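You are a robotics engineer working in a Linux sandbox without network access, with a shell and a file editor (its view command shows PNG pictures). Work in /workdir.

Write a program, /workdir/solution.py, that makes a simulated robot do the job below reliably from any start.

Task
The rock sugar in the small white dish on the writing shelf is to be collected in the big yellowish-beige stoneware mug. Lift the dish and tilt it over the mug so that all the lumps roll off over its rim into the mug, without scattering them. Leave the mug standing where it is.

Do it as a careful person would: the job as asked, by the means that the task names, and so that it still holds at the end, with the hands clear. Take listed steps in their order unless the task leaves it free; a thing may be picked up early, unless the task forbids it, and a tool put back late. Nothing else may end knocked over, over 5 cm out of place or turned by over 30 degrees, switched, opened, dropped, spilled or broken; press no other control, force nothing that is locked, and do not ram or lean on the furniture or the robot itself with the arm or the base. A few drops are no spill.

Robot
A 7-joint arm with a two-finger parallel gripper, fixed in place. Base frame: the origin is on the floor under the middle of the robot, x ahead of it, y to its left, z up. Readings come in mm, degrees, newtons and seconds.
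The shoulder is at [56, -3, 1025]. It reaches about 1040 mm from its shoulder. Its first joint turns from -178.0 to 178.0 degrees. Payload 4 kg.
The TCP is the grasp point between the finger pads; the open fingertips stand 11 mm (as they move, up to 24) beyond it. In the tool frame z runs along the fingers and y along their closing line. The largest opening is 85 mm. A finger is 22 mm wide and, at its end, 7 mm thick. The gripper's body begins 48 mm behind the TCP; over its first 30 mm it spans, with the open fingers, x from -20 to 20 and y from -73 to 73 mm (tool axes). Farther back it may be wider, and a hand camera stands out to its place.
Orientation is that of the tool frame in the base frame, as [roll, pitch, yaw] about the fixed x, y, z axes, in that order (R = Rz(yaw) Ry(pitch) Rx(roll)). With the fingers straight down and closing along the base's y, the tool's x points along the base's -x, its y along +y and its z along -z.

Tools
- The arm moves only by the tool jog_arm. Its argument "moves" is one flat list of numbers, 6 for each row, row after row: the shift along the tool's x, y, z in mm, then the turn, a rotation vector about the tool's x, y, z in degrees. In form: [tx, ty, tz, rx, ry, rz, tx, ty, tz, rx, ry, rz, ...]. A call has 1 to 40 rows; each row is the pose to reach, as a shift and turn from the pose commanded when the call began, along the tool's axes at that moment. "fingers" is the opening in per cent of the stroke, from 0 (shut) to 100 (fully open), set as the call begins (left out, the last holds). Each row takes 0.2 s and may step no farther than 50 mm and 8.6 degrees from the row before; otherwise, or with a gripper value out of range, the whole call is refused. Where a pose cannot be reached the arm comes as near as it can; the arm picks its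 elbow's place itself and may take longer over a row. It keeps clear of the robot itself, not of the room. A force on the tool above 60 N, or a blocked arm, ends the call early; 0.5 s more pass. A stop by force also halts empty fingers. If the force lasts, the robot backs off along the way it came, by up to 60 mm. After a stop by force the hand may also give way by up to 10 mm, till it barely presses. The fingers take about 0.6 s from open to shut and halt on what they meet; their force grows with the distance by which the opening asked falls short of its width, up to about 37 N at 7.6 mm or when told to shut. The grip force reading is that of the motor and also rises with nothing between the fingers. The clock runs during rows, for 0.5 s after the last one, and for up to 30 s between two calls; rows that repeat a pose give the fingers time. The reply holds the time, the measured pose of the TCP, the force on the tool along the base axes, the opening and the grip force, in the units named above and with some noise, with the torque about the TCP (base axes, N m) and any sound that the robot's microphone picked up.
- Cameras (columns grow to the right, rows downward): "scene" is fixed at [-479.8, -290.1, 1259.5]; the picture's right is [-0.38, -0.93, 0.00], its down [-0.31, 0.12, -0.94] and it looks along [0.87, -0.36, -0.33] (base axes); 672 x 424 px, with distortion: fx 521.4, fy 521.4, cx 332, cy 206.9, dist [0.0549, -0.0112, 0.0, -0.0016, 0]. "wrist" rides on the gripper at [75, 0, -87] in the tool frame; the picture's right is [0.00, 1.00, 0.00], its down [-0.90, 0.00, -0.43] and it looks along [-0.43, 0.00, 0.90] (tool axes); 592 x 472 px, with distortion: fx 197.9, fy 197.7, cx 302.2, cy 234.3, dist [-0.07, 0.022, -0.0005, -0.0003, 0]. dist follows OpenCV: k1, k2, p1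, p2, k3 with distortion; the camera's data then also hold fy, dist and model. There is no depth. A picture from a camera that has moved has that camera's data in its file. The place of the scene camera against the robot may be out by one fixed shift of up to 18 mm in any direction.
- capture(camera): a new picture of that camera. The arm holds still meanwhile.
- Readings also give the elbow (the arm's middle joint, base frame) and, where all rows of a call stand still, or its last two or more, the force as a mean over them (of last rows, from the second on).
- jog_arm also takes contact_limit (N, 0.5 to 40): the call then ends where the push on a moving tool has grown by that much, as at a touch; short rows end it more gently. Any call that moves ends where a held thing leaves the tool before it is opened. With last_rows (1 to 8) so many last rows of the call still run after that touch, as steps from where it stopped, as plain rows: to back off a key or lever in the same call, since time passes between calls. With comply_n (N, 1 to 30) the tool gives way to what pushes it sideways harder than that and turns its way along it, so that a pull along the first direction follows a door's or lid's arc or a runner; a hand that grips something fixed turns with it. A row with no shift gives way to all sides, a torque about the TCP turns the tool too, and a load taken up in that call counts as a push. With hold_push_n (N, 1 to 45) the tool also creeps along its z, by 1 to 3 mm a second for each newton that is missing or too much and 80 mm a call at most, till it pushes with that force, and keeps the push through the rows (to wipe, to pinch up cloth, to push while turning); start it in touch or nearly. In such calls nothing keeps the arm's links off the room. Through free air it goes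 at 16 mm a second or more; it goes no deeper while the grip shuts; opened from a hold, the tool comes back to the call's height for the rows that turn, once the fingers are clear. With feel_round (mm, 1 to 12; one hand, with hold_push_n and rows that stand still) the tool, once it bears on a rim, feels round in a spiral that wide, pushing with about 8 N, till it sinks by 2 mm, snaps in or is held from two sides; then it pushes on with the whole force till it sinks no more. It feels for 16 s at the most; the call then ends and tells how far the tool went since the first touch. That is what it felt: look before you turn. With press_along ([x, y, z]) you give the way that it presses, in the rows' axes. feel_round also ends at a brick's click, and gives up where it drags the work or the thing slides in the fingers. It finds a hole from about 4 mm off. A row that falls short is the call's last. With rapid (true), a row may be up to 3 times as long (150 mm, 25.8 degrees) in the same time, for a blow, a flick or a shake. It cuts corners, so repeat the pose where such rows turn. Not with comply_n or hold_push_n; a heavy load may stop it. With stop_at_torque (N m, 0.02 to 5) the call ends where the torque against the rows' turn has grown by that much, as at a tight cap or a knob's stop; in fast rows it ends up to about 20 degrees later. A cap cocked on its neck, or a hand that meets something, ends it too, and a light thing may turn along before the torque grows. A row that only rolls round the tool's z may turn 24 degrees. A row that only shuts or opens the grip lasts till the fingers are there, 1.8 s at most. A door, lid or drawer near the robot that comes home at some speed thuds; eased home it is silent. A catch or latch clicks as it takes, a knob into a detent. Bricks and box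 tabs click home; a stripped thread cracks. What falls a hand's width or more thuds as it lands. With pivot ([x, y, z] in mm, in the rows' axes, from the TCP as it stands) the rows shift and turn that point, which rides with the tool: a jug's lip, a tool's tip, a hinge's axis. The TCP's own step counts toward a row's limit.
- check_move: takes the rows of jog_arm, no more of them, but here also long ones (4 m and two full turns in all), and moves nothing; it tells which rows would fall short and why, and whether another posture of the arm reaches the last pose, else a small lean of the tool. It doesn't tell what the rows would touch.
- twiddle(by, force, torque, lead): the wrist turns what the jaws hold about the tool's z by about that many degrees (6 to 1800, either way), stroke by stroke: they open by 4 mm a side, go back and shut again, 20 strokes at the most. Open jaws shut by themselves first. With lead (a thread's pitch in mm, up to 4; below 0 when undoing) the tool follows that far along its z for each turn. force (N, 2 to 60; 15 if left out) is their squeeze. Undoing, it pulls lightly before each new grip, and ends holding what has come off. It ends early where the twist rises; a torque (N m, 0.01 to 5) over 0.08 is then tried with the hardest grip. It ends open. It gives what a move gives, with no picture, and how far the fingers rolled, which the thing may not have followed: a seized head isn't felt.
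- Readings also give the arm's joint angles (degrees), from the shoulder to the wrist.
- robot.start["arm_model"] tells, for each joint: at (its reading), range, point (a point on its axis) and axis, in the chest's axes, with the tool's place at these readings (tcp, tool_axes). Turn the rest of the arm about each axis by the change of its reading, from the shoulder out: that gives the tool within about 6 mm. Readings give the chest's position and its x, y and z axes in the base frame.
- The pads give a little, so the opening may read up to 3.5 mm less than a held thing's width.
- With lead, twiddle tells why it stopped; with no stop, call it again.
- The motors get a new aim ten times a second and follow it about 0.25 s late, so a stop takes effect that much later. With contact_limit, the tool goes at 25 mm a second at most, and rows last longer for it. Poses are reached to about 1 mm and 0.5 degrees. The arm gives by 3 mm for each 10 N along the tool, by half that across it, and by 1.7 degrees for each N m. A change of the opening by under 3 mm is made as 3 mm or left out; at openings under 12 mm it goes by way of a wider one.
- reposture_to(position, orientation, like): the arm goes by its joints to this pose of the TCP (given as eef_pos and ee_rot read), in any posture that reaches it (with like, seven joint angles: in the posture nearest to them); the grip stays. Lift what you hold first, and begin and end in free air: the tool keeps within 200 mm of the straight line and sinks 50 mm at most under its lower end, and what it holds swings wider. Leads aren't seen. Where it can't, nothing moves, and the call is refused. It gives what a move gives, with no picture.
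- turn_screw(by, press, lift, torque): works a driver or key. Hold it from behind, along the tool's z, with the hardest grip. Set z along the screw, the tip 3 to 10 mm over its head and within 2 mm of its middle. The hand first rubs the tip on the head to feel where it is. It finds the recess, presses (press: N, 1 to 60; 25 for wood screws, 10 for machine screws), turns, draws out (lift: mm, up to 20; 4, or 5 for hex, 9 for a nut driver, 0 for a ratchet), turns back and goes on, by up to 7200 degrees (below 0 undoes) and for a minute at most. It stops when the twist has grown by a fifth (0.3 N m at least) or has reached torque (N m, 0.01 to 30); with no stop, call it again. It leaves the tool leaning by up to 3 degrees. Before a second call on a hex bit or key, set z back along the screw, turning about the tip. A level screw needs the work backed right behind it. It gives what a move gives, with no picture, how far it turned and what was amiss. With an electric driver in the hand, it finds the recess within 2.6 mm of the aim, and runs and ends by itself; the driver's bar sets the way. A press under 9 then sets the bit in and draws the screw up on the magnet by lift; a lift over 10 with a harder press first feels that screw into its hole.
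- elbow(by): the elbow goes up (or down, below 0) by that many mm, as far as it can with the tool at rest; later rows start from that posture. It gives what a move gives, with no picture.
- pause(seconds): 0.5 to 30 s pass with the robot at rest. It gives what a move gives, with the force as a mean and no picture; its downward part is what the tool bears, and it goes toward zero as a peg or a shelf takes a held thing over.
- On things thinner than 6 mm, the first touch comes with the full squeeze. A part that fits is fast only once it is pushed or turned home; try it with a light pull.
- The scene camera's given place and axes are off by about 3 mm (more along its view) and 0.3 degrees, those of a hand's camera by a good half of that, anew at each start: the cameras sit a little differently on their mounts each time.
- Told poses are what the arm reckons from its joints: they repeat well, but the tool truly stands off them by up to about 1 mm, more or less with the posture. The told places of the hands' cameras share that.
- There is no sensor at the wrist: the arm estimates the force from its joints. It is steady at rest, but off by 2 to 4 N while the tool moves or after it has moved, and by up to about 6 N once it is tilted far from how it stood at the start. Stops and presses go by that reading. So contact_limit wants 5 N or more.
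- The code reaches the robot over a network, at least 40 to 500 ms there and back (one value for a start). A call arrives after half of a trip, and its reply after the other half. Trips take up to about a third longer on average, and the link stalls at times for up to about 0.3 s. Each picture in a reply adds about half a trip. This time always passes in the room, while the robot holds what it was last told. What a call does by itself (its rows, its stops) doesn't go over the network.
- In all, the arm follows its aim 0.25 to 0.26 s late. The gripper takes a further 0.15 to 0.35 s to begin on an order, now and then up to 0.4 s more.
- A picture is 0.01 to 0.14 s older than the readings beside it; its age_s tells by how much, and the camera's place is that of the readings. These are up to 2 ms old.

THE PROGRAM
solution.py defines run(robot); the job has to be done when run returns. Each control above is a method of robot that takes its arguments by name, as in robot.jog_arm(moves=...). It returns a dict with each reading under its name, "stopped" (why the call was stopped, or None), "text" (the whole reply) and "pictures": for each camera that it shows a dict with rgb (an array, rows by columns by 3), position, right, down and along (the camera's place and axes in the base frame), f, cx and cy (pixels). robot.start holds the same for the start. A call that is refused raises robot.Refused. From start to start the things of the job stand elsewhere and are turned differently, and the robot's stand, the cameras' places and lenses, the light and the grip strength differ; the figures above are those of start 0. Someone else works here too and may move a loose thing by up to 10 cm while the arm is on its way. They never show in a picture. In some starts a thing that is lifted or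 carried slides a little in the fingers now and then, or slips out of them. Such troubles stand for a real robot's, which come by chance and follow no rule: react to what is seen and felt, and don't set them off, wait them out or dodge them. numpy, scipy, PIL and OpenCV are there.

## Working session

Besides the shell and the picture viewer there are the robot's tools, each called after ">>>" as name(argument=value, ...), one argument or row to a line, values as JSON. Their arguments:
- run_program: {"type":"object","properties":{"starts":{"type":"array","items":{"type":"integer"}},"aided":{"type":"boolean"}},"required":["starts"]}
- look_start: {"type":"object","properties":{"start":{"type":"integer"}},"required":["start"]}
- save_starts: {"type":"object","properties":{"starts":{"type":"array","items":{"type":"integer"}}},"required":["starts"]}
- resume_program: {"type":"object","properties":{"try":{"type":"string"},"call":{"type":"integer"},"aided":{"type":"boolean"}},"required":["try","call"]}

Start 0 reads:
time: 0.0
eef_pos: [240.1, -388.2, 1104.3]
ee_rot: [179.9, -0.2, 180.0]
ft_force: [0.0, 0.0, 0.0]
moment: [0.0, 0.0, 0.0]
grip_width: 85.1
finger_force: 0.1
joint angles: [-50.8, 15.9, 20.1, 77.6, -5.2, 87.5, -109.5]
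elbow: [130.0, -95.0, 1429.1]
chest position: [-0.0, 0.0, 1024.9]
chest axes: [[1.0, -0.0002, 0.0], [0.0002, 1.0, 0.0], [0.0, 0.0, 1.0]]
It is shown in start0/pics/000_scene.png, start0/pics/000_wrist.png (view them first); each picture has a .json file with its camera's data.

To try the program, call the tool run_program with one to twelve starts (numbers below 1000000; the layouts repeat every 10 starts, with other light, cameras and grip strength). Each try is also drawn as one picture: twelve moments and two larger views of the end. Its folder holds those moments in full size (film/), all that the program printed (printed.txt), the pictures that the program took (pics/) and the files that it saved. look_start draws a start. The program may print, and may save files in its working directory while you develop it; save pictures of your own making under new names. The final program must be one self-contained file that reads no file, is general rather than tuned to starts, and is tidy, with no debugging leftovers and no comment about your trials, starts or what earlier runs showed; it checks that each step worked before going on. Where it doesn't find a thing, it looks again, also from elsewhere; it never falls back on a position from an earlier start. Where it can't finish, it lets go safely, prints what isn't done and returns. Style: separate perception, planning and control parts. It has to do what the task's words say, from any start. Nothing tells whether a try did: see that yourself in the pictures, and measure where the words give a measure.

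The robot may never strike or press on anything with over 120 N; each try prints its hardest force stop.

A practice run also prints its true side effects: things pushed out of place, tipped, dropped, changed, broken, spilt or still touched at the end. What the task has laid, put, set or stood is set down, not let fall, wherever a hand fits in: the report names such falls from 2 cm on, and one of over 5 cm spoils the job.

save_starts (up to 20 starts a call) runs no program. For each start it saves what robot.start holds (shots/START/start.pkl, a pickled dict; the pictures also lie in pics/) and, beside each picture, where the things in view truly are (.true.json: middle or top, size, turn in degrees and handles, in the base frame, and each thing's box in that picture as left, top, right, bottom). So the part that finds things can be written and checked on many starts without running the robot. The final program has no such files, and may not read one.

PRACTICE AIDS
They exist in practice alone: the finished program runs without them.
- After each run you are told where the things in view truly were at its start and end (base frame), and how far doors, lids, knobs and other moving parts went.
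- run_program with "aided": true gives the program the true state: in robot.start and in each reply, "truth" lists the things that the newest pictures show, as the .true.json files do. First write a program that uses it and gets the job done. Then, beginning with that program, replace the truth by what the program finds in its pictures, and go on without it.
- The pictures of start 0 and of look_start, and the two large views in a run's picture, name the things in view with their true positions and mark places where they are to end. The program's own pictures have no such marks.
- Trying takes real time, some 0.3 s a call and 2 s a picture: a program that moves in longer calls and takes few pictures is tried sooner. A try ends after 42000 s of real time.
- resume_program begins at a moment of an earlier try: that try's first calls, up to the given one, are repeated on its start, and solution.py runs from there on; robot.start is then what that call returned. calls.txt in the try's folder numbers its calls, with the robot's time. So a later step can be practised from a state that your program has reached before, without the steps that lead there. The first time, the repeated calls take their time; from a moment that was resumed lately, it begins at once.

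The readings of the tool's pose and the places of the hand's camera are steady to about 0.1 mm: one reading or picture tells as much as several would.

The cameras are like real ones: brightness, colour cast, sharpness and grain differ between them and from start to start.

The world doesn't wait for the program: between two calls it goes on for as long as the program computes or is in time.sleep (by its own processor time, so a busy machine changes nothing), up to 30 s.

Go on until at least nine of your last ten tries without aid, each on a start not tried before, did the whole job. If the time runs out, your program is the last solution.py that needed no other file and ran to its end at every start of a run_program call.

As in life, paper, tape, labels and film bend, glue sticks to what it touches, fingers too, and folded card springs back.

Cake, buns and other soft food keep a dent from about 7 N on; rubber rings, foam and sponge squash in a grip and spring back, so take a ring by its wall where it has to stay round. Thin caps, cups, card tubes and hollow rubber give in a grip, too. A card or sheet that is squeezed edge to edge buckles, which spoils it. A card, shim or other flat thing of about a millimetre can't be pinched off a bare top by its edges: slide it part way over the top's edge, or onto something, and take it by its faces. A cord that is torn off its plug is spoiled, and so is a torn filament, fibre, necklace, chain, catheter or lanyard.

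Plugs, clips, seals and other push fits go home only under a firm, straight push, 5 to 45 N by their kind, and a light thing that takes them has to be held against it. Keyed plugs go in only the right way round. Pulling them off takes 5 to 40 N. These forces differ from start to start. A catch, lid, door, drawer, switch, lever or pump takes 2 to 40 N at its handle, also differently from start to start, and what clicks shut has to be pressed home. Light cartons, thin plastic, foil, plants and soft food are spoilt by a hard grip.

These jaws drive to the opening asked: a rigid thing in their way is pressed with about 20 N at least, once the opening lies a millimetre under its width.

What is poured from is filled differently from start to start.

```bash
cd /workdir; ls -laR . | head -50; cat start0/pics/*.json; nproc; free -g; python3 -c "import numpy, scipy, cv2, PIL, sys; print(numpy.__version__, scipy.__version__, cv2.__version__, PIL.__version__, sys.version)"
```

```text
.:
total 16
drwxr-xr-x  4 agent agent 4096 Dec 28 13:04 .
drwxr-xr-x 22 root  root  4096 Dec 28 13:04 ..
drwxr-xr-x  2 agent agent 4096 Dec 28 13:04 pics
drwxr-xr-x  3 agent agent 4096 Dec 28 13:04 start0

./pics:
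total 8
drwxr-xr-x 2 agent agent 4096 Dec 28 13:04 .
drwxr-xr-x 4 agent agent 4096 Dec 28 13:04 ..

./start0:
total 12
drwxr-xr-x 3 agent agent 4096 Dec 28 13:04 .
drwxr-xr-x 4 agent agent 4096 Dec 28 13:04 ..
drwxr-xr-x 2 agent agent 4096 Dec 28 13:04 pics

./start0/pics:
total 800
drwxr-xr-x 2 agent agent   4096 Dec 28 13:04 .
drwxr-xr-x 3 agent agent   4096 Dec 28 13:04 ..
-rw-r--r-- 1 agent agent    273 Jan  1  1970 000_scene.json
-rw-r--r-- 1 agent agent 385588 Jan  1  1970 000_scene.png
-rw-r--r-- 1 agent agent    269 Jan  1  1970 000_wrist.json
-rw-r--r-- 1 agent agent 413059 Jan  1  1970 000_wrist.png
{"position": [-479.8, -290.1, 1259.5], "right": [-0.377, -0.9262, 0.0], "down": [-0.3065, 0.1248, -0.9437], "along": [0.874, -0.3558, -0.3309], "f": 521.4, "cx": 332.0, "cy": 206.9, "fy": 521.4, "dist": [0.0549, -0.0112, 0.0, -0.0016, 0], "model": "radial", "age_s": 0.054}{"position": [165.9, -388.5, 1191.3], "right": [-0.0008, 1.0, 0.0018], "down": [0.9041, -0.0, 0.4273], "along": [0.4273, 0.0019, -0.9041], "f": 197.9, "cx": 302.2, "cy": 234.3, "fy": 197.7, "dist": [-0.07, 0.022, -0.0005, -0.0003, 0], "model": "radial", "age_s": 0.031}2
               total        used        free      shared  buff/cache   available
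Mem:               3           0           3           0           0           3
Swap:              0           0           0
2.3.5 1.16.1 4.12.0 12.3.0 3.13.15 (main, Aug  5 2026, 12:25:43) [GCC 15.3.0]
```

View /workdir/start0/pics/000_scene.png

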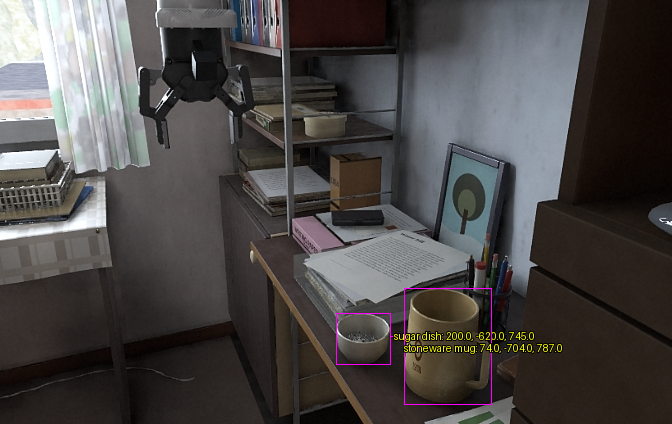

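View /workdir/start0/pics/000_wrist.png

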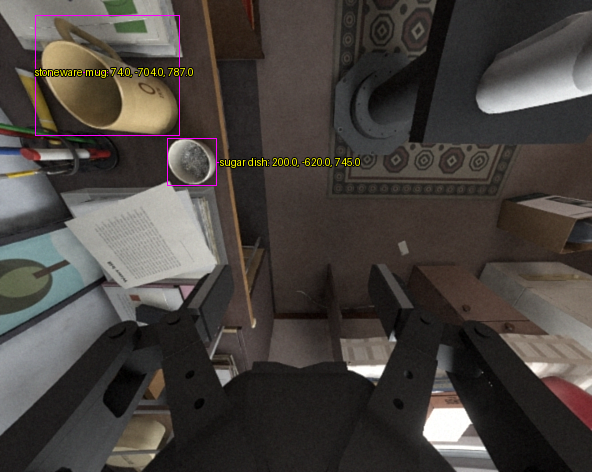

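>>> save_starts(
  starts=[0,1,2,3,4,5,6,7,8,9,10,11,12,13,14,15,16,17,18,19],
)

```text
shots/0: start.pkl, pics/000_scene.true.json, pics/000_wrist.true.json
shots/1: start.pkl, pics/000_scene.true.json, pics/000_wrist.true.json
shots/2: start.pkl, pics/000_scene.true.json, pics/000_wrist.true.json
shots/3: start.pkl, pics/000_scene.true.json, pics/000_wrist.true.json
shots/4: start.pkl, pics/000_scene.true.json, pics/000_wrist.true.json
shots/5: start.pkl, pics/000_scene.true.json, pics/000_wrist.true.json
shots/6: start.pkl, pics/000_scene.true.json, pics/000_wrist.true.json
shots/7: start.pkl, pics/000_scene.true.json, pics/000_wrist.true.json
shots/8: start.pkl, pics/000_scene.true.json, pics/000_wrist.true.json
shots/9: start.pkl, pics/000_scene.true.json, pics/000_wrist.true.json
shots/10: start.pkl, pics/000_scene.true.json, pics/000_wrist.true.json
shots/11: start.pkl, pics/000_scene.true.json, pics/000_wrist.true.json
shots/12: start.pkl, pics/000_scene.true.json, pics/000_wrist.true.json
shots/13: start.pkl, pics/000_scene.true.json, pics/000_wrist.true.json
shots/14: start.pkl, pics/000_scene.true.json, pics/000_wrist.true.json
shots/15: start.pkl, pics/000_scene.true.json, pics/000_wrist.true.json
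shots/16: start.pkl, pics/000_scene.true.json, pics/000_wrist.true.json
shots/17: start.pkl, pics/000_scene.true.json, pics/000_wrist.true.json
shots/18: start.pkl, pics/000_scene.true.json, pics/000_wrist.true.json
shots/19: start.pkl, pics/000_scene.true.json, pics/000_wrist.true.json
```

```bash
cd /workdir; ls -R shots/0; cat shots/0/pics/*.true.json; python3 -c "
import pickle
d=pickle.load(open('shots/0/start.pkl','rb'))
for k,v in d.items():
    if k=='pictures':
        for c,p in v.items(): print(c,{a:(b if a!='rgb' else b.shape) for a,b in p.items()})
    else: print(k,repr(v))
"
for i in $(seq 0 19); do echo $i; python3 -c "
import json,pickle
d=pickle.load(open('shots/$i/start.pkl','rb'))
print(d['eef_pos'],d['ee_rot'],d.get('joint angles'), d.get('chest position'), d['pictures']['scene']['position'])
t=json.load(open('shots/$i/pics/000_scene.true.json'))
print(t)
"; done
```

```text
shots/0:
pics
start.pkl

shots/0/pics:
000_scene.json
000_scene.png
000_scene.true.json
000_wrist.json
000_wrist.png
000_wrist.true.json
{"time_s": 0.0, "things": [{"name": "sugar dish", "centre": [200.0, -620.0, 745.0], "size": [90.0, 88.0, 50.0], "yaw": -90.0, "tilt": 0, "foot_top_z": [720.0, 770.0], "box": [336, 313, 390, 364]}, {"name": "stoneware mug", "centre": [74.0, -704.0, 787.0], "size": [141.0, 108.0, 135.0], "yaw": -165.0, "tilt": 0, "foot_top_z": [720.0, 855.0], "handles": [[13.0, -721.0, 797.0]], "box": [404, 288, 491, 404]}]}{"time_s": 0.0, "things": [{"name": "sugar dish", "centre": [200.0, -620.0, 745.0], "size": [90.0, 88.0, 50.0], "yaw": -90.0, "tilt": 0, "foot_top_z": [720.0, 770.0], "box": [167, 138, 216, 185]}, {"name": "stoneware mug", "centre": [74.0, -704.0, 787.0], "size": [141.0, 108.0, 135.0], "yaw": -165.0, "tilt": 0, "foot_top_z": [720.0, 855.0], "handles":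 [[13.0, -721.0, 797.0]], "box": [35, 15, 179, 135]}]}stopped None
text 'time: 0.0\neef_pos: [240.1, -388.2, 1104.3]\nee_rot: [179.9, -0.2, 180.0]\nft_force: [0.0, 0.0, 0.0]\nmoment: [0.0, 0.0, 0.0]\ngrip_width: 85.1\nfinger_force: 0.1\njoint angles: [-50.8, 15.9, 20.1, 77.6, -5.2, 87.5, -109.5]\nelbow: [130.0, -95.0, 1429.1]\nchest position: [-0.0, 0.0, 1024.9]\nchest axes: [[1.0, -0.0002, 0.0], [0.0002, 1.0, 0.0], [0.0, 0.0, 1.0]]'
time 0.0
eef_pos [240.1, -388.2, 1104.3]
ee_rot [179.9, -0.2, 180.0]
ft_force [0.0, 0.0, 0.0]
moment [0.0, 0.0, 0.0]
grip_width 85.1
finger_force 0.1
joint angles [-50.8, 15.9, 20.1, 77.6, -5.2, 87.5, -109.5]
elbow [130.0, -95.0, 1429.1]
chest position [-0.0, 0.0, 1024.9]
chest axes [[1.0, -0.0002, 0.0], [0.0002, 1.0, 0.0], [0.0, 0.0, 1.0]]
scene {'position': array([-479.8, -290.1, 1259.5]), 'right': array([-0.377 , -0.9262,  0.    ]), 'down': array([-0.3065,  0.1248, -0.9437]), 'along': array([ 0.874 , -0.3558, -0.3309]), 'f': 521.4, 'cx': 332.0, 'cy': 206.9, 'fy': 521.4, 'dist': array([ 0.0549, -0.0112,  0.    , -0.0016,  0.    ]), 'model': 'radial', 'age_s': 0.054, 'rgb': (424, 672, 3)}
wrist {'position': array([ 165.9, -388.5, 1191.3]), 'right': array([-8.0e-04,  1.0e+00,  1.8e-03]), 'down': array([ 0.9041, -0.    ,  0.4273]), 'along': array([ 0.4273,  0.0019, -0.9041]), 'f': 197.9, 'cx': 302.2, 'cy': 234.3, 'fy': 197.7, 'dist': array([-0.07  ,  0.022 , -0.0005, -0.0003,  0.    ]), 'model': 'radial', 'age_s': 0.031, 'rgb': (472, 592, 3)}
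arm_model {'at': [-50.79, 15.94, 20.11, 77.63, -5.22, 87.53, -109.54], 'range': [[-175.0, 175.0], [-126.0, 126.0], [-175.0, 175.0], [2.0, 145.0], [-175.0, 175.0], [-117.0, 117.0], [-175.0, 175.0]], 'point': [[60.0, 0.0, -128.4], [55.8, -3.4, 0.0], [87.4, -52.2, 202.3], [129.9, -94.8, 404.0], [205.6, -288.9, 393.8], [241.2, -388.5, 389.0], [240.6, -388.2, 221.5]], 'axis': [[0.0, 0.0, 1.0], [0.7749, 0.6321, 0.0], [-0.1736, 0.2128, -0.9616], [0.9366, 0.3374, -0.0944], [-0.3345, 0.9413, 0.0458], [0.9422, 0.335, -0.0036], [0.0043, -0.0014, 1.0]], 'slides': [False, False, False, False, False, False, False], 'tcp': [240.0, -388.0, 79.5], 'tool_axes': [[-1.0, -0.0006, 0.0043], [-0.0006, 1.0, 0.0014], [-0.0043, 0.0014, -1.0]]}
0
[240.1, -388.2, 1104.3] [179.9, -0.2, 180.0] [-50.8, 15.9, 20.1, 77.6, -5.2, 87.5, -109.5] [-0.0, 0.0, 1024.9] [-479.8 -290.1 1259.5]
{'time_s': 0.0, 'things': [{'name': 'sugar dish', 'centre': [200.0, -620.0, 745.0], 'size': [90.0, 88.0, 50.0], 'yaw': -90.0, 'tilt': 0, 'foot_top_z': [720.0, 770.0], 'box': [336, 313, 390, 364]}, {'name': 'stoneware mug', 'centre': [74.0, -704.0, 787.0], 'size': [141.0, 108.0, 135.0], 'yaw': -165.0, 'tilt': 0, 'foot_top_z': [720.0, 855.0], 'handles': [[13.0, -721.0, 797.0]], 'box': [404, 288, 491, 404]}]}
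1
[-170.9, -335.3, 1138.5] [-180.0, 0.0, -180.0] [-108.7, 12.8, 21.5, 75.5, -4.7, 92.5, -50.5] [-0.0, -0.1, 1025.0] [ 454.2   83.6 1202.8]
{'time_s': 0.0, 'things': [{'name': 'sugar dish', 'centre': [250.0, -670.0, 745.0], 'size': [90.0, 88.0, 50.0], 'yaw': -90.0, 'tilt': 0, 'foot_top_z': [720.0, 770.0], 'box': [130, 335, 192, 390]}, {'name': 'stoneware mug', 'centre': [124.0, -754.0, 787.0], 'size': [141.0, 108.0, 135.0], 'yaw': -165.0, 'tilt': 0, 'foot_top_z': [720.0, 855.0], 'handles': [[63.0, -771.0, 797.0]], 'box': [177, 257, 248, 352]}, {'name': 'crumpled wrapper', 'centre': [-368.0, -641.0, 1151.0], 'size': [298.0, 50.0, 35.0], 'yaw': 180.0, 'tilt': 0, 'foot_top_z': [1134.0, 1169.0], 'box': [404, 80, 502, 101]}]}
2
[-43.6, -373.7, 1135.4] [180.0, 0.0, -180.0] [-87.8, 10.0, 22.5, 79.5, -3.8, 91.2, -70.1] [0.2, -0.1, 1024.8] [ 694.6 -243.4 1237.4]
{'time_s': 0.0, 'things': [{'name': 'sugar dish', 'centre': [200.0, -670.0, 745.0], 'size': [90.0, 88.0, 50.0], 'yaw': -90.0, 'tilt': 0, 'foot_top_z': [720.0, 770.0], 'box': [208, 334, 267, 391]}, {'name': 'stoneware mug', 'centre': [74.0, -754.0, 787.0], 'size': [141.0, 108.0, 135.0], 'yaw': -165.0, 'tilt': 0, 'foot_top_z': [720.0, 855.0], 'handles': [[13.0, -771.0, 797.0]], 'box': [209, 252, 271, 341]}]}
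3
[-81.0, -367.4, 1132.2] [180.0, 0.0, -180.0] [-91.9, 11.0, 24.6, 79.1, -4.5, 90.9, -63.9] [-0.1, 0.1, 1024.8] [ 747.3 -504.9 1277.6]
{'time_s': 0.0, 'things': [{'name': 'sugar dish', 'centre': [200.0, -620.0, 745.0], 'size': [90.0, 88.0, 50.0], 'yaw': -90.0, 'tilt': 0, 'foot_top_z': [720.0, 770.0], 'box': [260, 340, 318, 399]}, {'name': 'stoneware mug', 'centre': [74.0, -704.0, 787.0], 'size': [141.0, 108.0, 135.0], 'yaw': -165.0, 'tilt': 0, 'foot_top_z': [720.0, 855.0], 'handles': [[13.0, -721.0, 797.0]], 'box': [224, 258, 288, 355]}, {'name': 'crumpled wrapper', 'centre': [-418.0, -591.0, 1151.0], 'size': [298.0, 50.0, 35.0], 'yaw': 180.0, 'tilt': 0, 'foot_top_z': [1134.0, 1169.0], 'box': [345, 57, 352, 77]}]}
4
[33.5, -374.6, 1185.1] [-180.0, 0.0, 180.0] [-75.8, 8.9, 23.2, 71.7, -3.6, 100.0, -81.9] [0.1, 0.2, 1024.7] [-459.6 -242.8 1224.3]
{'time_s': 0.0, 'things': [{'name': 'sugar dish', 'centre': [250.0, -670.0, 745.0], 'size': [90.0, 88.0, 50.0], 'yaw': -90.0, 'tilt': 0, 'foot_top_z': [720.0, 770.0], 'box': [342, 323, 397, 374]}, {'name': 'stoneware mug', 'centre': [124.0, -754.0, 787.0], 'size': [141.0, 108.0, 135.0], 'yaw': -165.0, 'tilt': 0, 'foot_top_z': [720.0, 855.0], 'handles': [[63.0, -771.0, 797.0]], 'box': [415, 290, 507, 406]}]}
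5
[-107.8, -360.3, 1105.5] [-180.0, 0.0, 179.9] [-115.0, 11.5, 0.2, 82.6, 0.0, 85.9, -64.9] [-0.1, -0.2, 1024.7] [1047.9 -179.9 1249.1]
{'time_s': 0.0, 'things': [{'name': 'sugar dish', 'centre': [200.0, -670.0, 745.0], 'size': [90.0, 88.0, 50.0], 'yaw': -90.0, 'tilt': 0, 'foot_top_z': [720.0, 770.0], 'box': [231, 320, 281, 364]}, {'name': 'stoneware mug', 'centre': [74.0, -754.0, 787.0], 'size': [141.0, 108.0, 135.0], 'yaw': -165.0, 'tilt': 0, 'foot_top_z': [720.0, 855.0], 'handles': [[13.0, -771.0, 797.0]], 'box': [221, 255, 275, 332]}, {'name': 'crumpled wrapper', 'centre': [-418.0, -641.0, 1151.0], 'size': [298.0, 50.0, 35.0], 'yaw': 180.0, 'tilt': 0, 'foot_top_z': [1134.0, 1169.0], 'box': [362, 94, 397, 111]}]}
6
[-177.2, -331.8, 1146.8] [-180.0, 0.0, 180.0] [-109.1, 13.0, 22.6, 73.8, -5.0, 94.1, -49.3] [-0.2, -0.0, 1024.9] [-671.3 -259.  1115.1]
{'time_s': 0.0, 'things': [{'name': 'sugar dish', 'centre': [200.0, -620.0, 745.0], 'size': [90.0, 88.0, 50.0], 'yaw': -90.0, 'tilt': 0, 'foot_top_z': [720.0, 770.0], 'box': [330, 327, 383, 371]}, {'name': 'stoneware mug', 'centre': [74.0, -704.0, 787.0], 'size': [141.0, 108.0, 135.0], 'yaw': -165.0, 'tilt': 0, 'foot_top_z': [720.0, 855.0], 'handles': [[13.0, -721.0, 797.0]], 'box': [396, 290, 459, 398]}, {'name': 'crumpled wrapper', 'centre': [-418.0, -591.0, 1151.0], 'size': [298.0, 50.0, 35.0], 'yaw': 180.0, 'tilt': 0, 'foot_top_z': [1134.0, 1169.0], 'box': [536, 31, 685, 96]}]}
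7
[-149.6, -345.0, 1104.9] [-180.0, 0.0, -180.0] [-121.4, 12.4, 0.1, 81.5, 0.0, 86.1, -58.5] [0.0, 0.1, 1024.7] [-637.6 -306.4 1143.6]
{'time_s': 0.0, 'things': [{'name': 'sugar dish', 'centre': [250.0, -670.0, 745.0], 'size': [90.0, 88.0, 50.0], 'yaw': -90.0, 'tilt': 0, 'foot_top_z': [720.0, 770.0], 'box': [350, 324, 402, 368]}, {'name': 'stoneware mug', 'centre': [124.0, -754.0, 787.0], 'size': [141.0, 108.0, 135.0], 'yaw': -165.0, 'tilt': 0, 'foot_top_z': [720.0, 855.0], 'handles': [[63.0, -771.0, 797.0]], 'box': [413, 290, 480, 396]}, {'name': 'crumpled wrapper', 'centre': [-368.0, -641.0, 1151.0], 'size': [298.0, 50.0, 35.0], 'yaw': -180.0, 'tilt': 0, 'foot_top_z': [1134.0, 1169.0], 'box': [552, 65, 685, 119]}]}
8
[252.2, -277.8, 1130.5] [180.0, 0.0, -180.0] [-55.4, 3.3, 0.1, 87.6, 0.0, 89.2, -124.5] [0.1, -0.0, 1024.9] [-576.9 -303.8 1177.2]
{'time_s': 0.0, 'things': [{'name': 'sugar dish', 'centre': [200.0, -670.0, 745.0], 'size': [90.0, 88.0, 50.0], 'yaw': -90.0, 'tilt': 0, 'foot_top_z': [720.0, 770.0], 'box': [392, 333, 449, 384]}, {'name': 'stoneware mug', 'centre': [74.0, -754.0, 787.0], 'size': [141.0, 108.0, 135.0], 'yaw': -165.0, 'tilt': 0, 'foot_top_z': [720.0, 855.0], 'handles': [[13.0, -771.0, 797.0]], 'box': [464, 301, 559, 423]}]}
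9
[66.6, -370.3, 1142.9] [-179.9, 0.0, 180.0] [-88.8, 7.6, 0.4, 80.5, -0.1, 91.8, -90.8] [0.1, -0.0, 1024.8] [ 989.   -44.2 1301.5]
{'time_s': 0.0, 'things': [{'name': 'sugar dish', 'centre': [200.0, -620.0, 745.0], 'size': [90.0, 88.0, 50.0], 'yaw': -90.0, 'tilt': 0, 'foot_top_z': [720.0, 770.0], 'box': [255, 315, 304, 360]}, {'name': 'stoneware mug', 'centre': [74.0, -704.0, 787.0], 'size': [141.0, 108.0, 135.0], 'yaw': -165.0, 'tilt': 0, 'foot_top_z': [720.0, 855.0], 'handles': [[13.0, -721.0, 797.0]], 'box': [252, 247, 304, 323]}]}
10
[-152.7, -343.5, 1104.8] [179.9, 0.0, 180.0] [-121.9, 12.5, 0.1, 81.5, 0.0, 86.1, -58.1] [-0.1, 0.0, 1024.8] [-596.6 -190.2 1114. ]
{'time_s': 0.0, 'things': [{'name': 'sugar dish', 'centre': [200.0, -620.0, 745.0], 'size': [90.0, 88.0, 50.0], 'yaw': -90.0, 'tilt': 0, 'foot_top_z': [720.0, 770.0], 'box': [324, 334, 379, 382]}, {'name': 'stoneware mug', 'centre': [74.0, -704.0, 787.0], 'size': [141.0, 108.0, 135.0], 'yaw': -165.0, 'tilt': 0, 'foot_top_z': [720.0, 855.0], 'handles': [[13.0, -721.0, 797.0]], 'box': [396, 295, 483, 408]}, {'name': 'crumpled wrapper', 'centre': [-418.0, -591.0, 1151.0], 'size': [298.0, 50.0, 35.0], 'yaw': 180.0, 'tilt': 0, 'foot_top_z': [1134.0, 1169.0], 'box': [593, 49, 685, 98]}]}
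11
[-60.3, -371.3, 1105.1] [-180.0, 0.0, 180.0] [-108.1, 10.5, 0.1, 83.8, 0.0, 85.6, -71.9] [0.2, 0.2, 1024.8] [ 711.3 -180.2 1141. ]
{'time_s': 0.0, 'things': [{'name': 'sugar dish', 'centre': [250.0, -670.0, 745.0], 'size': [90.0, 88.0, 50.0], 'yaw': -90.0, 'tilt': 0, 'foot_top_z': [720.0, 770.0], 'box': [183, 340, 246, 399]}, {'name': 'stoneware mug', 'centre': [124.0, -754.0, 787.0], 'size': [141.0, 108.0, 135.0], 'yaw': -165.0, 'tilt': 0, 'foot_top_z': [720.0, 855.0], 'handles': [[63.0, -771.0, 797.0]], 'box': [196, 259, 261, 352]}, {'name': 'crumpled wrapper', 'centre': [-368.0, -641.0, 1151.0], 'size': [298.0, 50.0, 35.0], 'yaw': 180.0, 'tilt': 0, 'foot_top_z': [1134.0, 1169.0], 'box': [381, 88, 435, 104]}]}
12
[54.5, -371.7, 1145.4] [179.9, 0.0, -180.0] [-73.0, 7.8, 21.7, 80.2, -2.9, 92.6, -85.6] [-0.0, 0.3, 1024.9] [ 562.8  -47.6 1153.7]
{'time_s': 0.0, 'things': [{'name': 'sugar dish', 'centre': [200.0, -670.0, 745.0], 'size': [90.0, 88.0, 50.0], 'yaw': -90.0, 'tilt': 0, 'foot_top_z': [720.0, 770.0], 'box': [202, 332, 263, 387]}, {'name': 'stoneware mug', 'centre': [74.0, -754.0, 787.0], 'size': [141.0, 108.0, 135.0], 'yaw': -165.0, 'tilt': 0, 'foot_top_z': [720.0, 855.0], 'handles': [[13.0, -771.0, 797.0]], 'box': [231, 255, 293, 348]}]}
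13
[312.8, -337.4, 1105.1] [-180.0, 0.0, 180.0] [-35.9, 15.0, 23.9, 79.0, -6.0, 87.2, -120.6] [0.0, -0.1, 1024.8] [ 816.2 -462.  1275.6]
{'time_s': 0.0, 'things': [{'name': 'sugar dish', 'centre': [200.0, -620.0, 745.0], 'size': [90.0, 88.0, 50.0], 'yaw': -90.0, 'tilt': 0, 'foot_top_z': [720.0, 770.0], 'box': [236, 339, 295, 398]}, {'name': 'stoneware mug', 'centre': [74.0, -704.0, 787.0], 'size': [141.0, 108.0, 135.0], 'yaw': -165.0, 'tilt': 0, 'foot_top_z': [720.0, 855.0], 'handles': [[13.0, -721.0, 797.0]], 'box': [200, 258, 266, 356]}]}
14
[149.9, -345.0, 1197.5] [-180.0, 0.0, 180.0] [-53.2, 6.5, 26.7, 72.3, -3.0, 101.8, -100.9] [0.2, 0.1, 1024.8] [ 863.8 -510.4 1253.1]
{'time_s': 0.0, 'things': [{'name': 'sugar dish', 'centre': [250.0, -670.0, 745.0], 'size': [90.0, 88.0, 50.0], 'yaw': -90.0, 'tilt': 0, 'foot_top_z': [720.0, 770.0], 'box': [236, 337, 295, 394]}, {'name': 'stoneware mug', 'centre': [124.0, -754.0, 787.0], 'size': [141.0, 108.0, 135.0], 'yaw': -165.0, 'tilt': 0, 'foot_top_z': [720.0, 855.0], 'handles': [[63.0, -771.0, 797.0]], 'box': [202, 257, 267, 355]}]}
15
[-115.9, -358.2, 1105.0] [180.0, 0.0, 180.0] [-116.2, 11.7, 0.2, 82.4, -0.1, 85.9, -63.6] [-0.0, -0.1, 1024.7] [ 751.7 -546.5 1281.7]
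{'time_s': 0.0, 'things': [{'name': 'sugar dish', 'centre': [200.0, -670.0, 745.0], 'size': [90.0, 88.0, 50.0], 'yaw': -90.0, 'tilt': 0, 'foot_top_z': [720.0, 770.0], 'box': [248, 337, 306, 396]}, {'name': 'stoneware mug', 'centre': [74.0, -754.0, 787.0], 'size': [141.0, 108.0, 135.0], 'yaw': -165.0, 'tilt': 0, 'foot_top_z': [720.0, 855.0], 'handles': [[13.0, -771.0, 797.0]], 'box': [212, 256, 277, 353]}, {'name': 'crumpled wrapper', 'centre': [-418.0, -641.0, 1151.0], 'size': [298.0, 50.0, 35.0], 'yaw': 180.0, 'tilt': 0, 'foot_top_z': [1134.0, 1169.0], 'box': [334, 53, 342, 75]}]}
16
[115.8, -357.9, 1159.4] [180.0, 0.0, 180.0] [-60.4, 6.5, 24.5, 79.3, -2.7, 94.8, -95.5] [0.1, -0.1, 1024.7] [-796.7  -50.3 1184.1]
{'time_s': 0.0, 'things': [{'name': 'sugar dish', 'centre': [200.0, -620.0, 745.0], 'size': [90.0, 88.0, 50.0], 'yaw': -90.0, 'tilt': 0, 'foot_top_z': [720.0, 770.0], 'box': [334, 306, 377, 342]}, {'name': 'stoneware mug', 'centre': [74.0, -704.0, 787.0], 'size': [141.0, 108.0, 135.0], 'yaw': -165.0, 'tilt': 0, 'foot_top_z': [720.0, 855.0], 'handles': [[13.0, -721.0, 797.0]], 'box': [390, 275, 456, 359]}]}
17
[-127.0, -353.7, 1160.3] [180.0, 0.0, 180.0] [-104.4, 12.0, 18.3, 72.3, -3.7, 96.3, -58.1] [-0.1, 0.1, 1024.8] [ 807.7 -638.4 1302.6]
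{'time_s': 0.0, 'things': [{'name': 'sugar dish', 'centre': [250.0, -670.0, 745.0], 'size': [90.0, 88.0, 50.0], 'yaw': -90.0, 'tilt': 0, 'foot_top_z': [720.0, 770.0], 'box': [273, 337, 330, 395]}, {'name': 'stoneware mug', 'centre': [124.0, -754.0, 787.0], 'size': [141.0, 108.0, 135.0], 'yaw': -165.0, 'tilt': 0, 'foot_top_z': [720.0, 855.0], 'handles': [[63.0, -771.0, 797.0]], 'box': [226, 258, 290, 355]}]}
18
[399.7, -288.2, 1105.4] [-179.9, 0.0, 180.0] [-24.2, 18.5, 24.1, 74.3, -7.4, 88.6, -132.6] [-0.0, -0.2, 1024.8] [-505.  -350.4 1287. ]
{'time_s': 0.0, 'things': [{'name': 'sugar dish', 'centre': [200.0, -670.0, 745.0], 'size': [90.0, 88.0, 50.0], 'yaw': -90.0, 'tilt': 0, 'foot_top_z': [720.0, 770.0], 'box': [380, 313, 435, 365]}, {'name': 'stoneware mug', 'centre': [74.0, -754.0, 787.0], 'size': [141.0, 108.0, 135.0], 'yaw': -165.0, 'tilt': 0, 'foot_top_z': [720.0, 855.0], 'handles': [[13.0, -771.0, 797.0]], 'box': [446, 294, 538, 412]}]}
19
[191.7, -323.2, 1154.7] [180.0, 0.0, -180.0] [-67.4, 4.8, 0.6, 81.5, 0.0, 93.7, -111.9] [-0.1, -0.0, 1024.7] [ 705.9 -191.1 1223. ]
{'time_s': 0.0, 'things': [{'name': 'sugar dish', 'centre': [200.0, -620.0, 745.0], 'size': [90.0, 88.0, 50.0], 'yaw': -90.0, 'tilt': 0, 'foot_top_z': [720.0, 770.0], 'box': [219, 334, 279, 391]}, {'name': 'stoneware mug', 'centre': [74.0, -704.0, 787.0], 'size': [141.0, 108.0, 135.0], 'yaw': -165.0, 'tilt': 0, 'foot_top_z': [720.0, 855.0], 'handles': [[13.0, -721.0, 797.0]], 'box': [222, 252, 285, 341]}]}
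```

```bash
cd /workdir; mkdir -p dev/v; python3 -c "
import pickle,numpy as np
from PIL import Image
for cam in ['scene','wrist']:
  for g in range(2):
    ims=[pickle.load(open(f'shots/{i}/start.pkl','rb'))['pictures'][cam]['rgb'] for i in range(g*9,g*9+9)]
    H=max(i.shape[0] for i in ims);W=max(i.shape[1] for i in ims)
    print([i.shape for i in ims])
    M=np.zeros((3*H,3*W,3),np.uint8)
    for k,i in enumerate(ims): M[k//3*H:k//3*H+i.shape[0],k%3*W:k%3*W+i.shape[1]]=i
    Image.fromarray(M).save(f'dev/v/{cam}{g}.png')
for i in range(20):
    d=pickle.load(open(f'shots/{i}/start.pkl','rb'))
    p=d['pictures']['wrist']; print(i,p['f'],p['cx'],p['cy'],p['dist'],p['position']-np.array(d['eef_pos']),p['along'],p['rgb'].shape)
"
```

```text
[(424, 672, 3), (424, 672, 3), (424, 672, 3), (424, 672, 3), (424, 672, 3), (424, 672, 3), (424, 672, 3), (424, 672, 3), (424, 672, 3)]
[(424, 672, 3), (424, 672, 3), (424, 672, 3), (424, 672, 3), (424, 672, 3), (424, 672, 3), (424, 672, 3), (424, 672, 3), (424, 672, 3)]
[(472, 592, 3), (472, 592, 3), (472, 592, 3), (472, 592, 3), (472, 592, 3), (472, 592, 3), (472, 592, 3), (472, 592, 3), (472, 592, 3)]
[(472, 592, 3), (472, 592, 3), (472, 592, 3), (472, 592, 3), (472, 592, 3), (472, 592, 3), (472, 592, 3), (472, 592, 3), (472, 592, 3)]
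0 197.9 302.2 234.3 [-0.07    0.022  -0.0005 -0.0003  0.    ] [-74.2  -0.3  87. ] [ 0.4273  0.0019 -0.9041] (472, 592, 3)
1 197.9 302.2 234.3 [-0.07    0.022  -0.0005 -0.0003  0.    ] [-75.6   0.8  86.8] [ 4.301e-01  4.000e-04 -9.028e-01] (472, 592, 3)
2 197.9 302.2 234.3 [-0.07    0.022  -0.0005 -0.0003  0.    ] [-75.4  -0.7  86.8] [ 4.293e-01  7.000e-04 -9.032e-01] (472, 592, 3)
3 197.9 302.2 234.3 [-0.07    0.022  -0.0005 -0.0003  0.    ] [-74.6  -0.4  86.9] [ 0.4284 -0.0014 -0.9036] (472, 592, 3)
4 197.9 302.2 234.3 [-0.07    0.022  -0.0005 -0.0003  0.    ] [-74.   -0.5  86.6] [ 0.4307 -0.0015 -0.9025] (472, 592, 3)
5 197.9 302.2 234.3 [-0.07    0.022  -0.0005 -0.0003  0.    ] [-74.4   0.1  86.7] [ 0.4294 -0.0024 -0.9031] (472, 592, 3)
6 197.9 302.2 234.3 [-0.07    0.022  -0.0005 -0.0003  0.    ] [-74.8  -0.5  86.9] [ 4.297e-01 -8.000e-04 -9.030e-01] (472, 592, 3)
7 197.9 302.2 234.3 [-0.07    0.022  -0.0005 -0.0003  0.    ] [-74.5   0.   86.9] [ 0.4305 -0.0012 -0.9026] (472, 592, 3)
8 197.9 302.2 234.3 [-0.07    0.022  -0.0005 -0.0003  0.    ] [-74.3  -0.3  86.9] [ 4.281e-01 -7.000e-04 -9.037e-01] (472, 592, 3)
9 197.9 302.2 234.3 [-0.07    0.022  -0.0005 -0.0003  0.    ] [-75.9  -0.1  86.5] [ 0.43   -0.0024 -0.9029] (472, 592, 3)
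10 197.9 302.2 234.3 [-0.07    0.022  -0.0005 -0.0003  0.    ] [-75.8   0.2  86.7] [ 4.304e-01  9.000e-04 -9.026e-01] (472, 592, 3)
11 197.9 302.2 234.3 [-0.07    0.022  -0.0005 -0.0003  0.    ] [-75.4   0.9  86.5] [ 0.4287 -0.0024 -0.9035] (472, 592, 3)
12 197.9 302.2 234.3 [-0.07    0.022  -0.0005 -0.0003  0.    ] [-75.5  -0.9  86.6] [ 0.4305  0.0016 -0.9026] (472, 592, 3)
13 197.9 302.2 234.3 [-0.07    0.022  -0.0005 -0.0003  0.    ] [-75.8   0.6  86.9] [ 0.4309 -0.0015 -0.9024] (472, 592, 3)
14 197.9 302.2 234.3 [-0.07    0.022  -0.0005 -0.0003  0.    ] [-75.1  -0.7  86.6] [ 4.300e-01 -4.000e-04 -9.028e-01] (472, 592, 3)
15 197.9 302.2 234.3 [-0.07    0.022  -0.0005 -0.0003  0.    ] [-74.    0.4  86.5] [ 0.4306 -0.0027 -0.9026] (472, 592, 3)
16 197.9 302.2 234.3 [-0.07    0.022  -0.0005 -0.0003  0.    ] [-74.3   0.5  86.4] [ 0.4315 -0.0012 -0.9021] (472, 592, 3)
17 197.9 302.2 234.3 [-0.07    0.022  -0.0005 -0.0003  0.    ] [-76.    0.3  87. ] [ 0.4309 -0.0017 -0.9024] (472, 592, 3)
18 197.9 302.2 234.3 [-0.07    0.022  -0.0005 -0.0003  0.    ] [-74.2   0.2  86.5] [ 0.4305 -0.002  -0.9026] (472, 592, 3)
19 197.9 302.2 234.3 [-0.07    0.022  -0.0005 -0.0003  0.    ] [-73.9  -0.1  86.5] [ 4.295e-01 -2.000e-04 -9.030e-01] (472, 592, 3)
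```

View /workdir/dev/v/scene0.png

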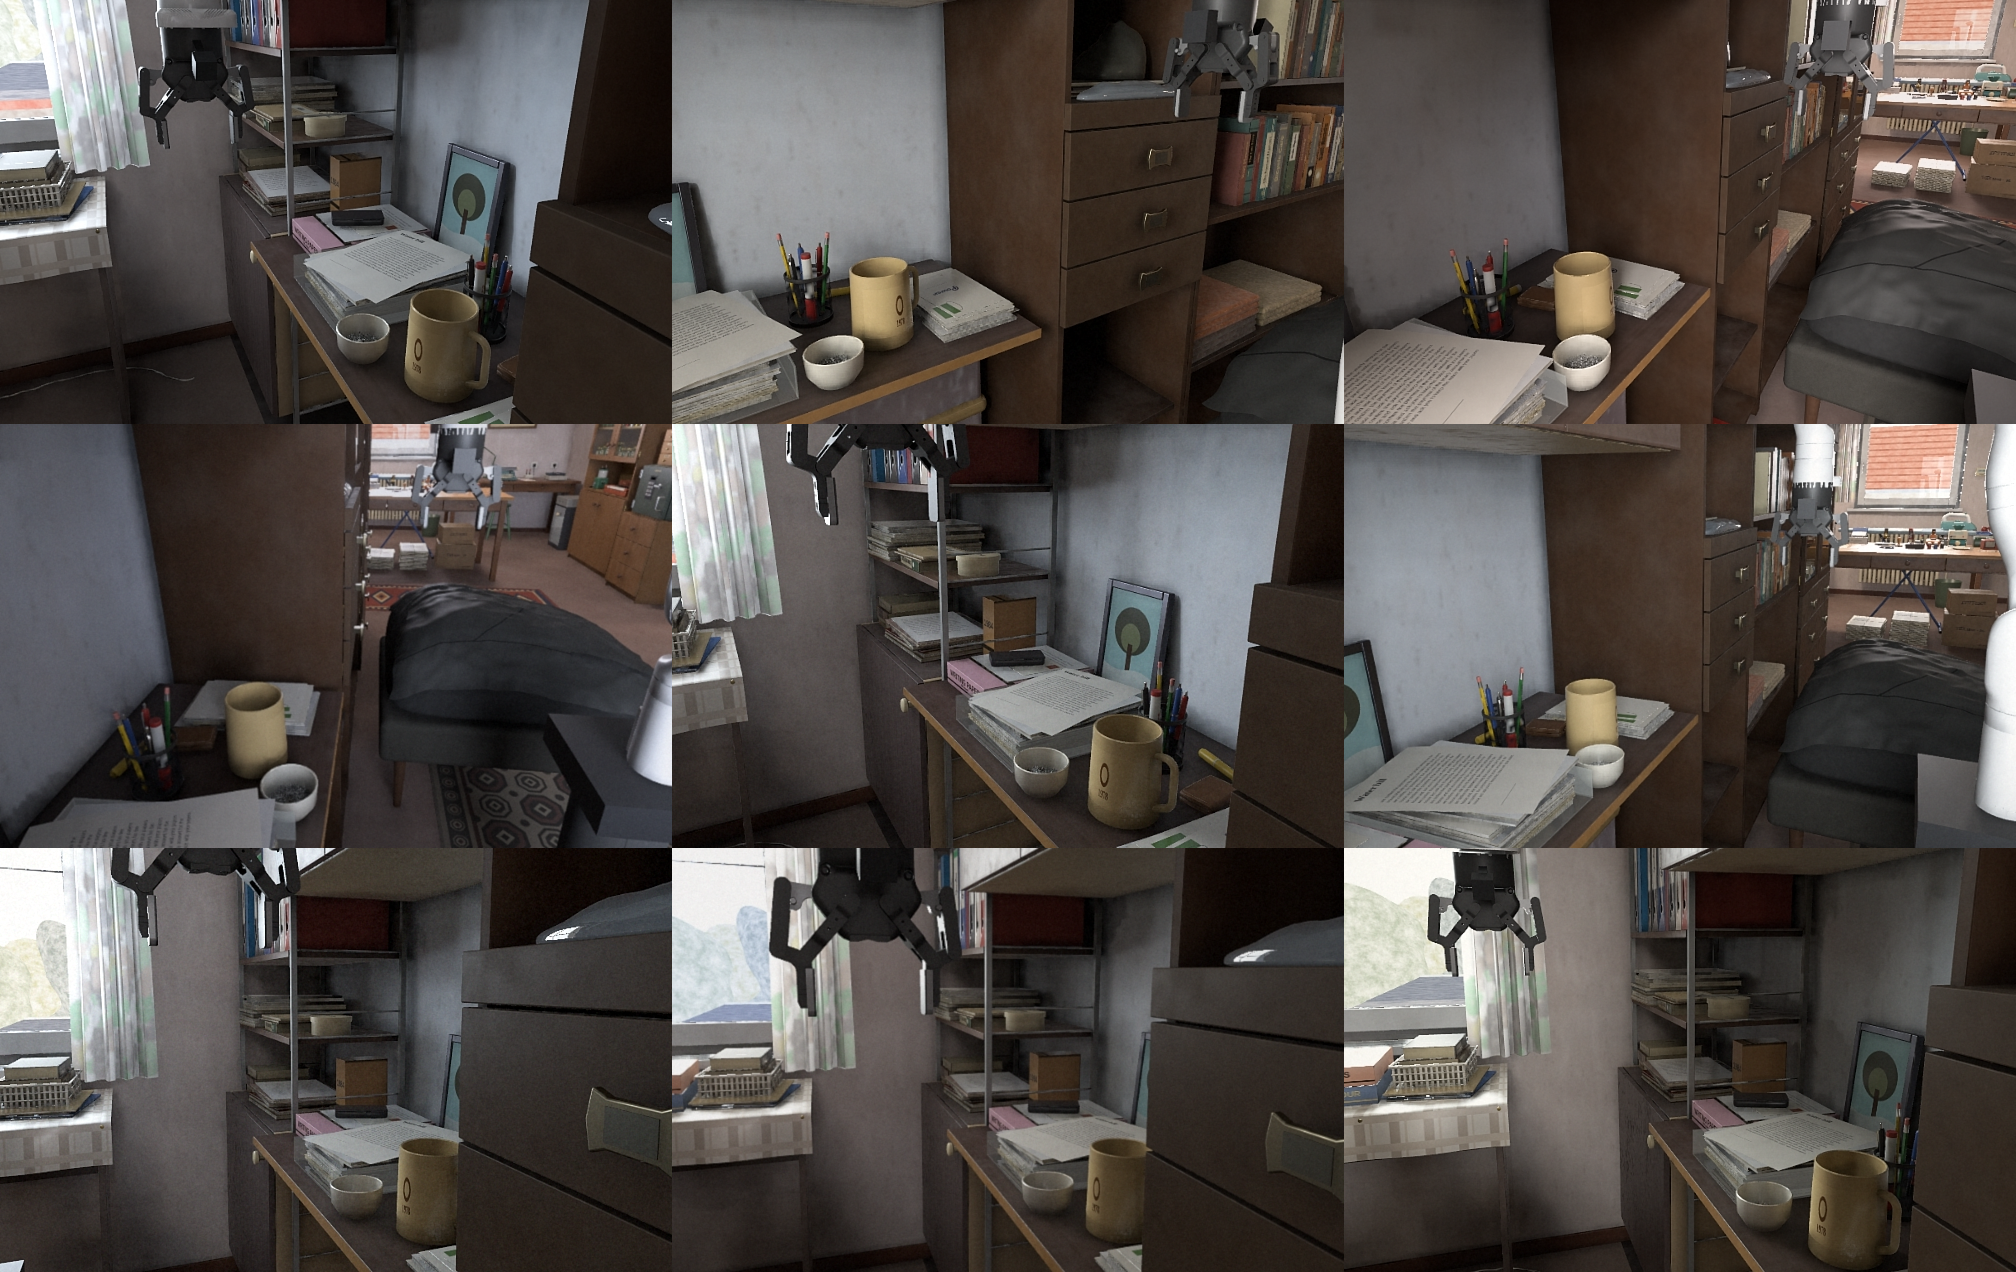

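View /workdir/dev/v/wrist0.png

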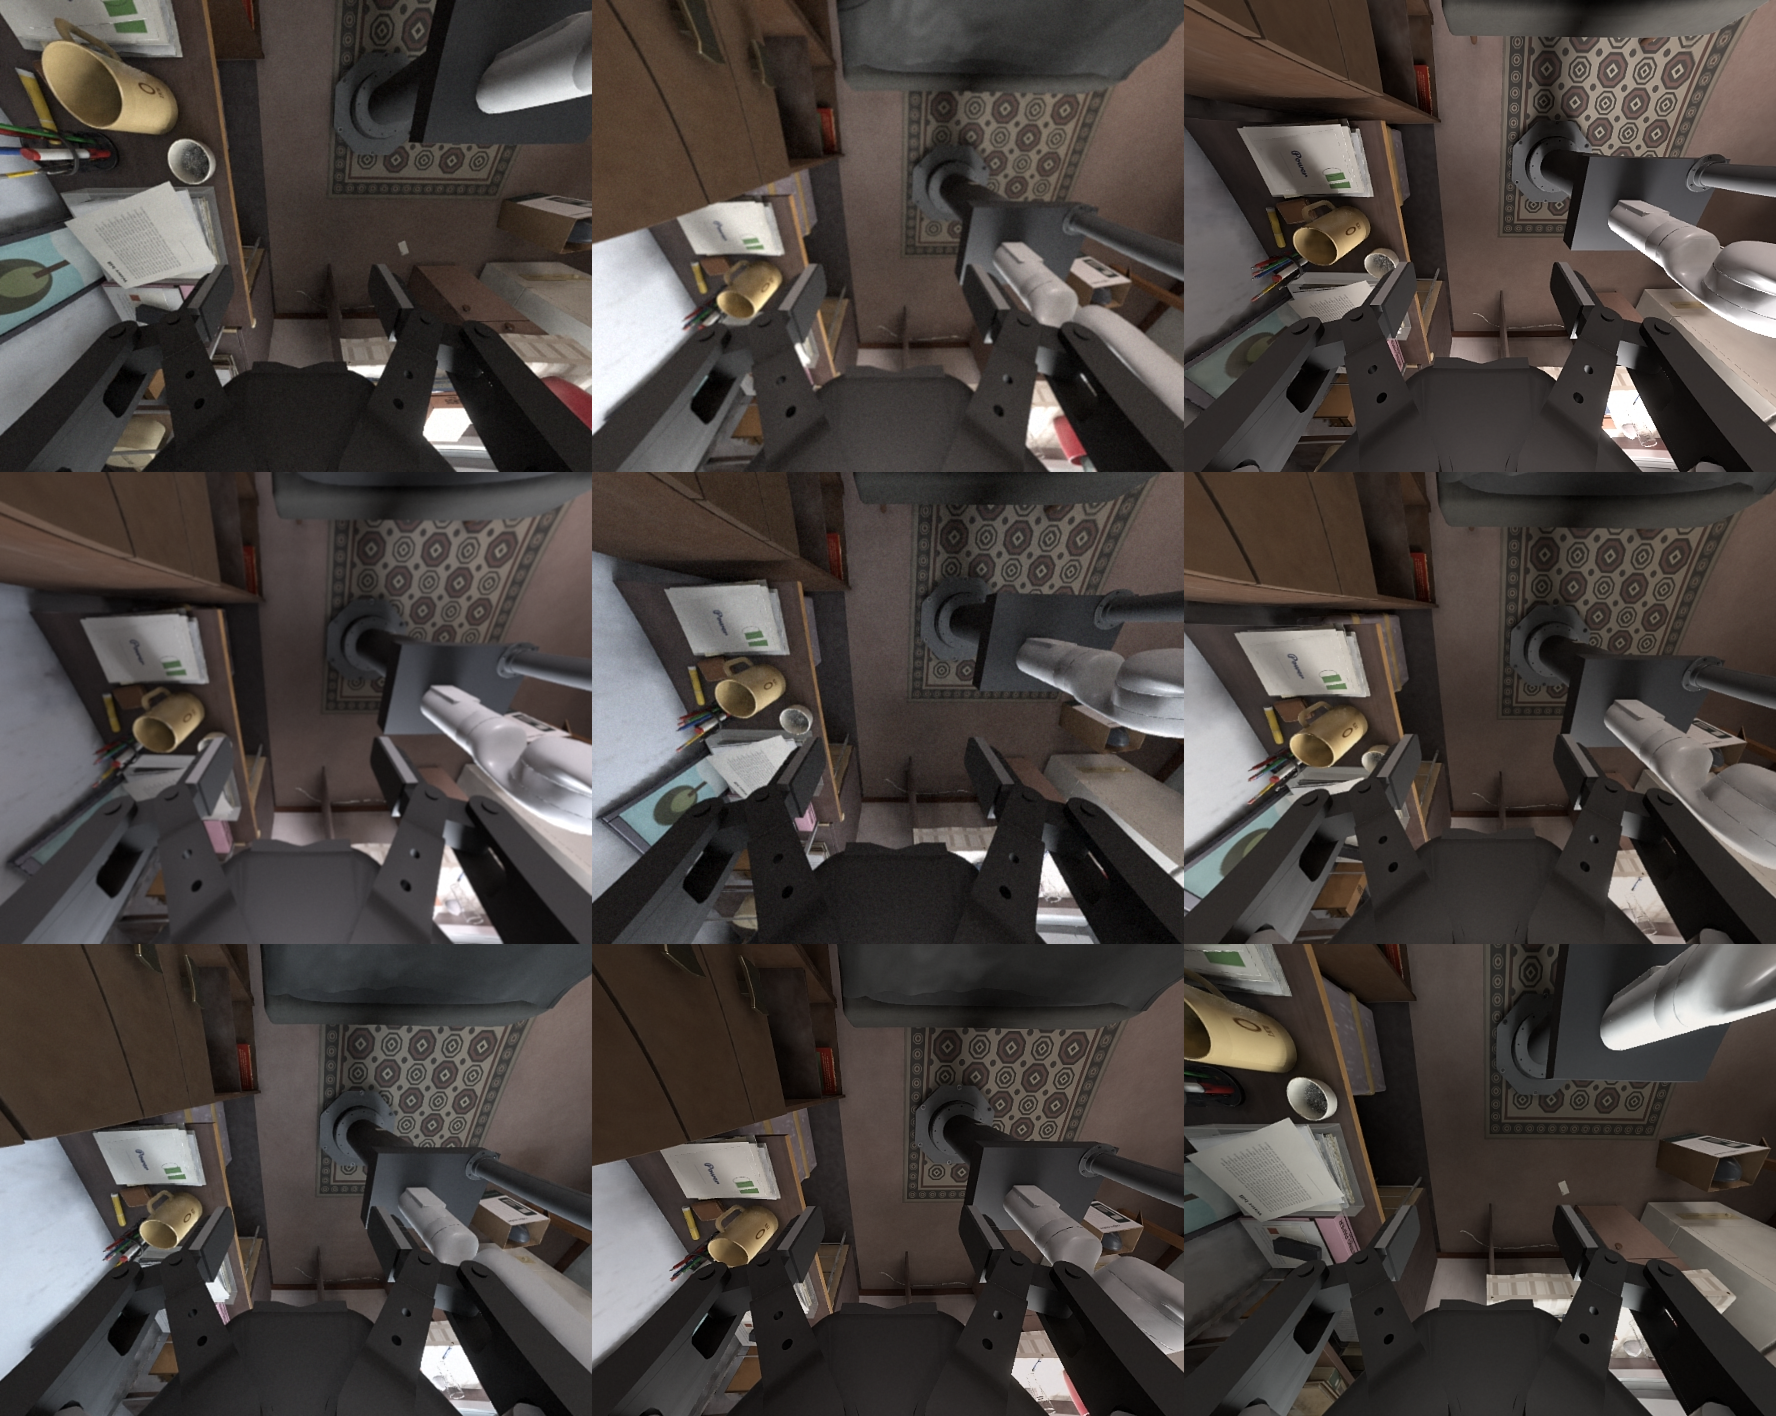

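```bash
cd /workdir; python3 -c "
import pickle,numpy as np,json,cv2
from PIL import Image
tiles=[]
for i in [0,1,2,3,4,11,12,13,14,15,17,19]:
    d=pickle.load(open(f'shots/{i}/start.pkl','rb'))
    im=d['pictures']['scene']['rgb']
    t=json.load(open(f'shots/{i}/pics/000_scene.true.json'))['things'][0]['box']
    cx,cy=(t[0]+t[2])//2,(t[1]+t[3])//2
    c=im[cy-40:cy+40,cx-40:cx+40]
    tiles.append(cv2.resize(c,(480,480),interpolation=cv2.INTER_CUBIC))
M=np.vstack([np.hstack(tiles[k*4:k*4+4]) for k in range(3)])
Image.fromarray(M).save('dev/v/dish.png')
"
```

```text
(no output)
```

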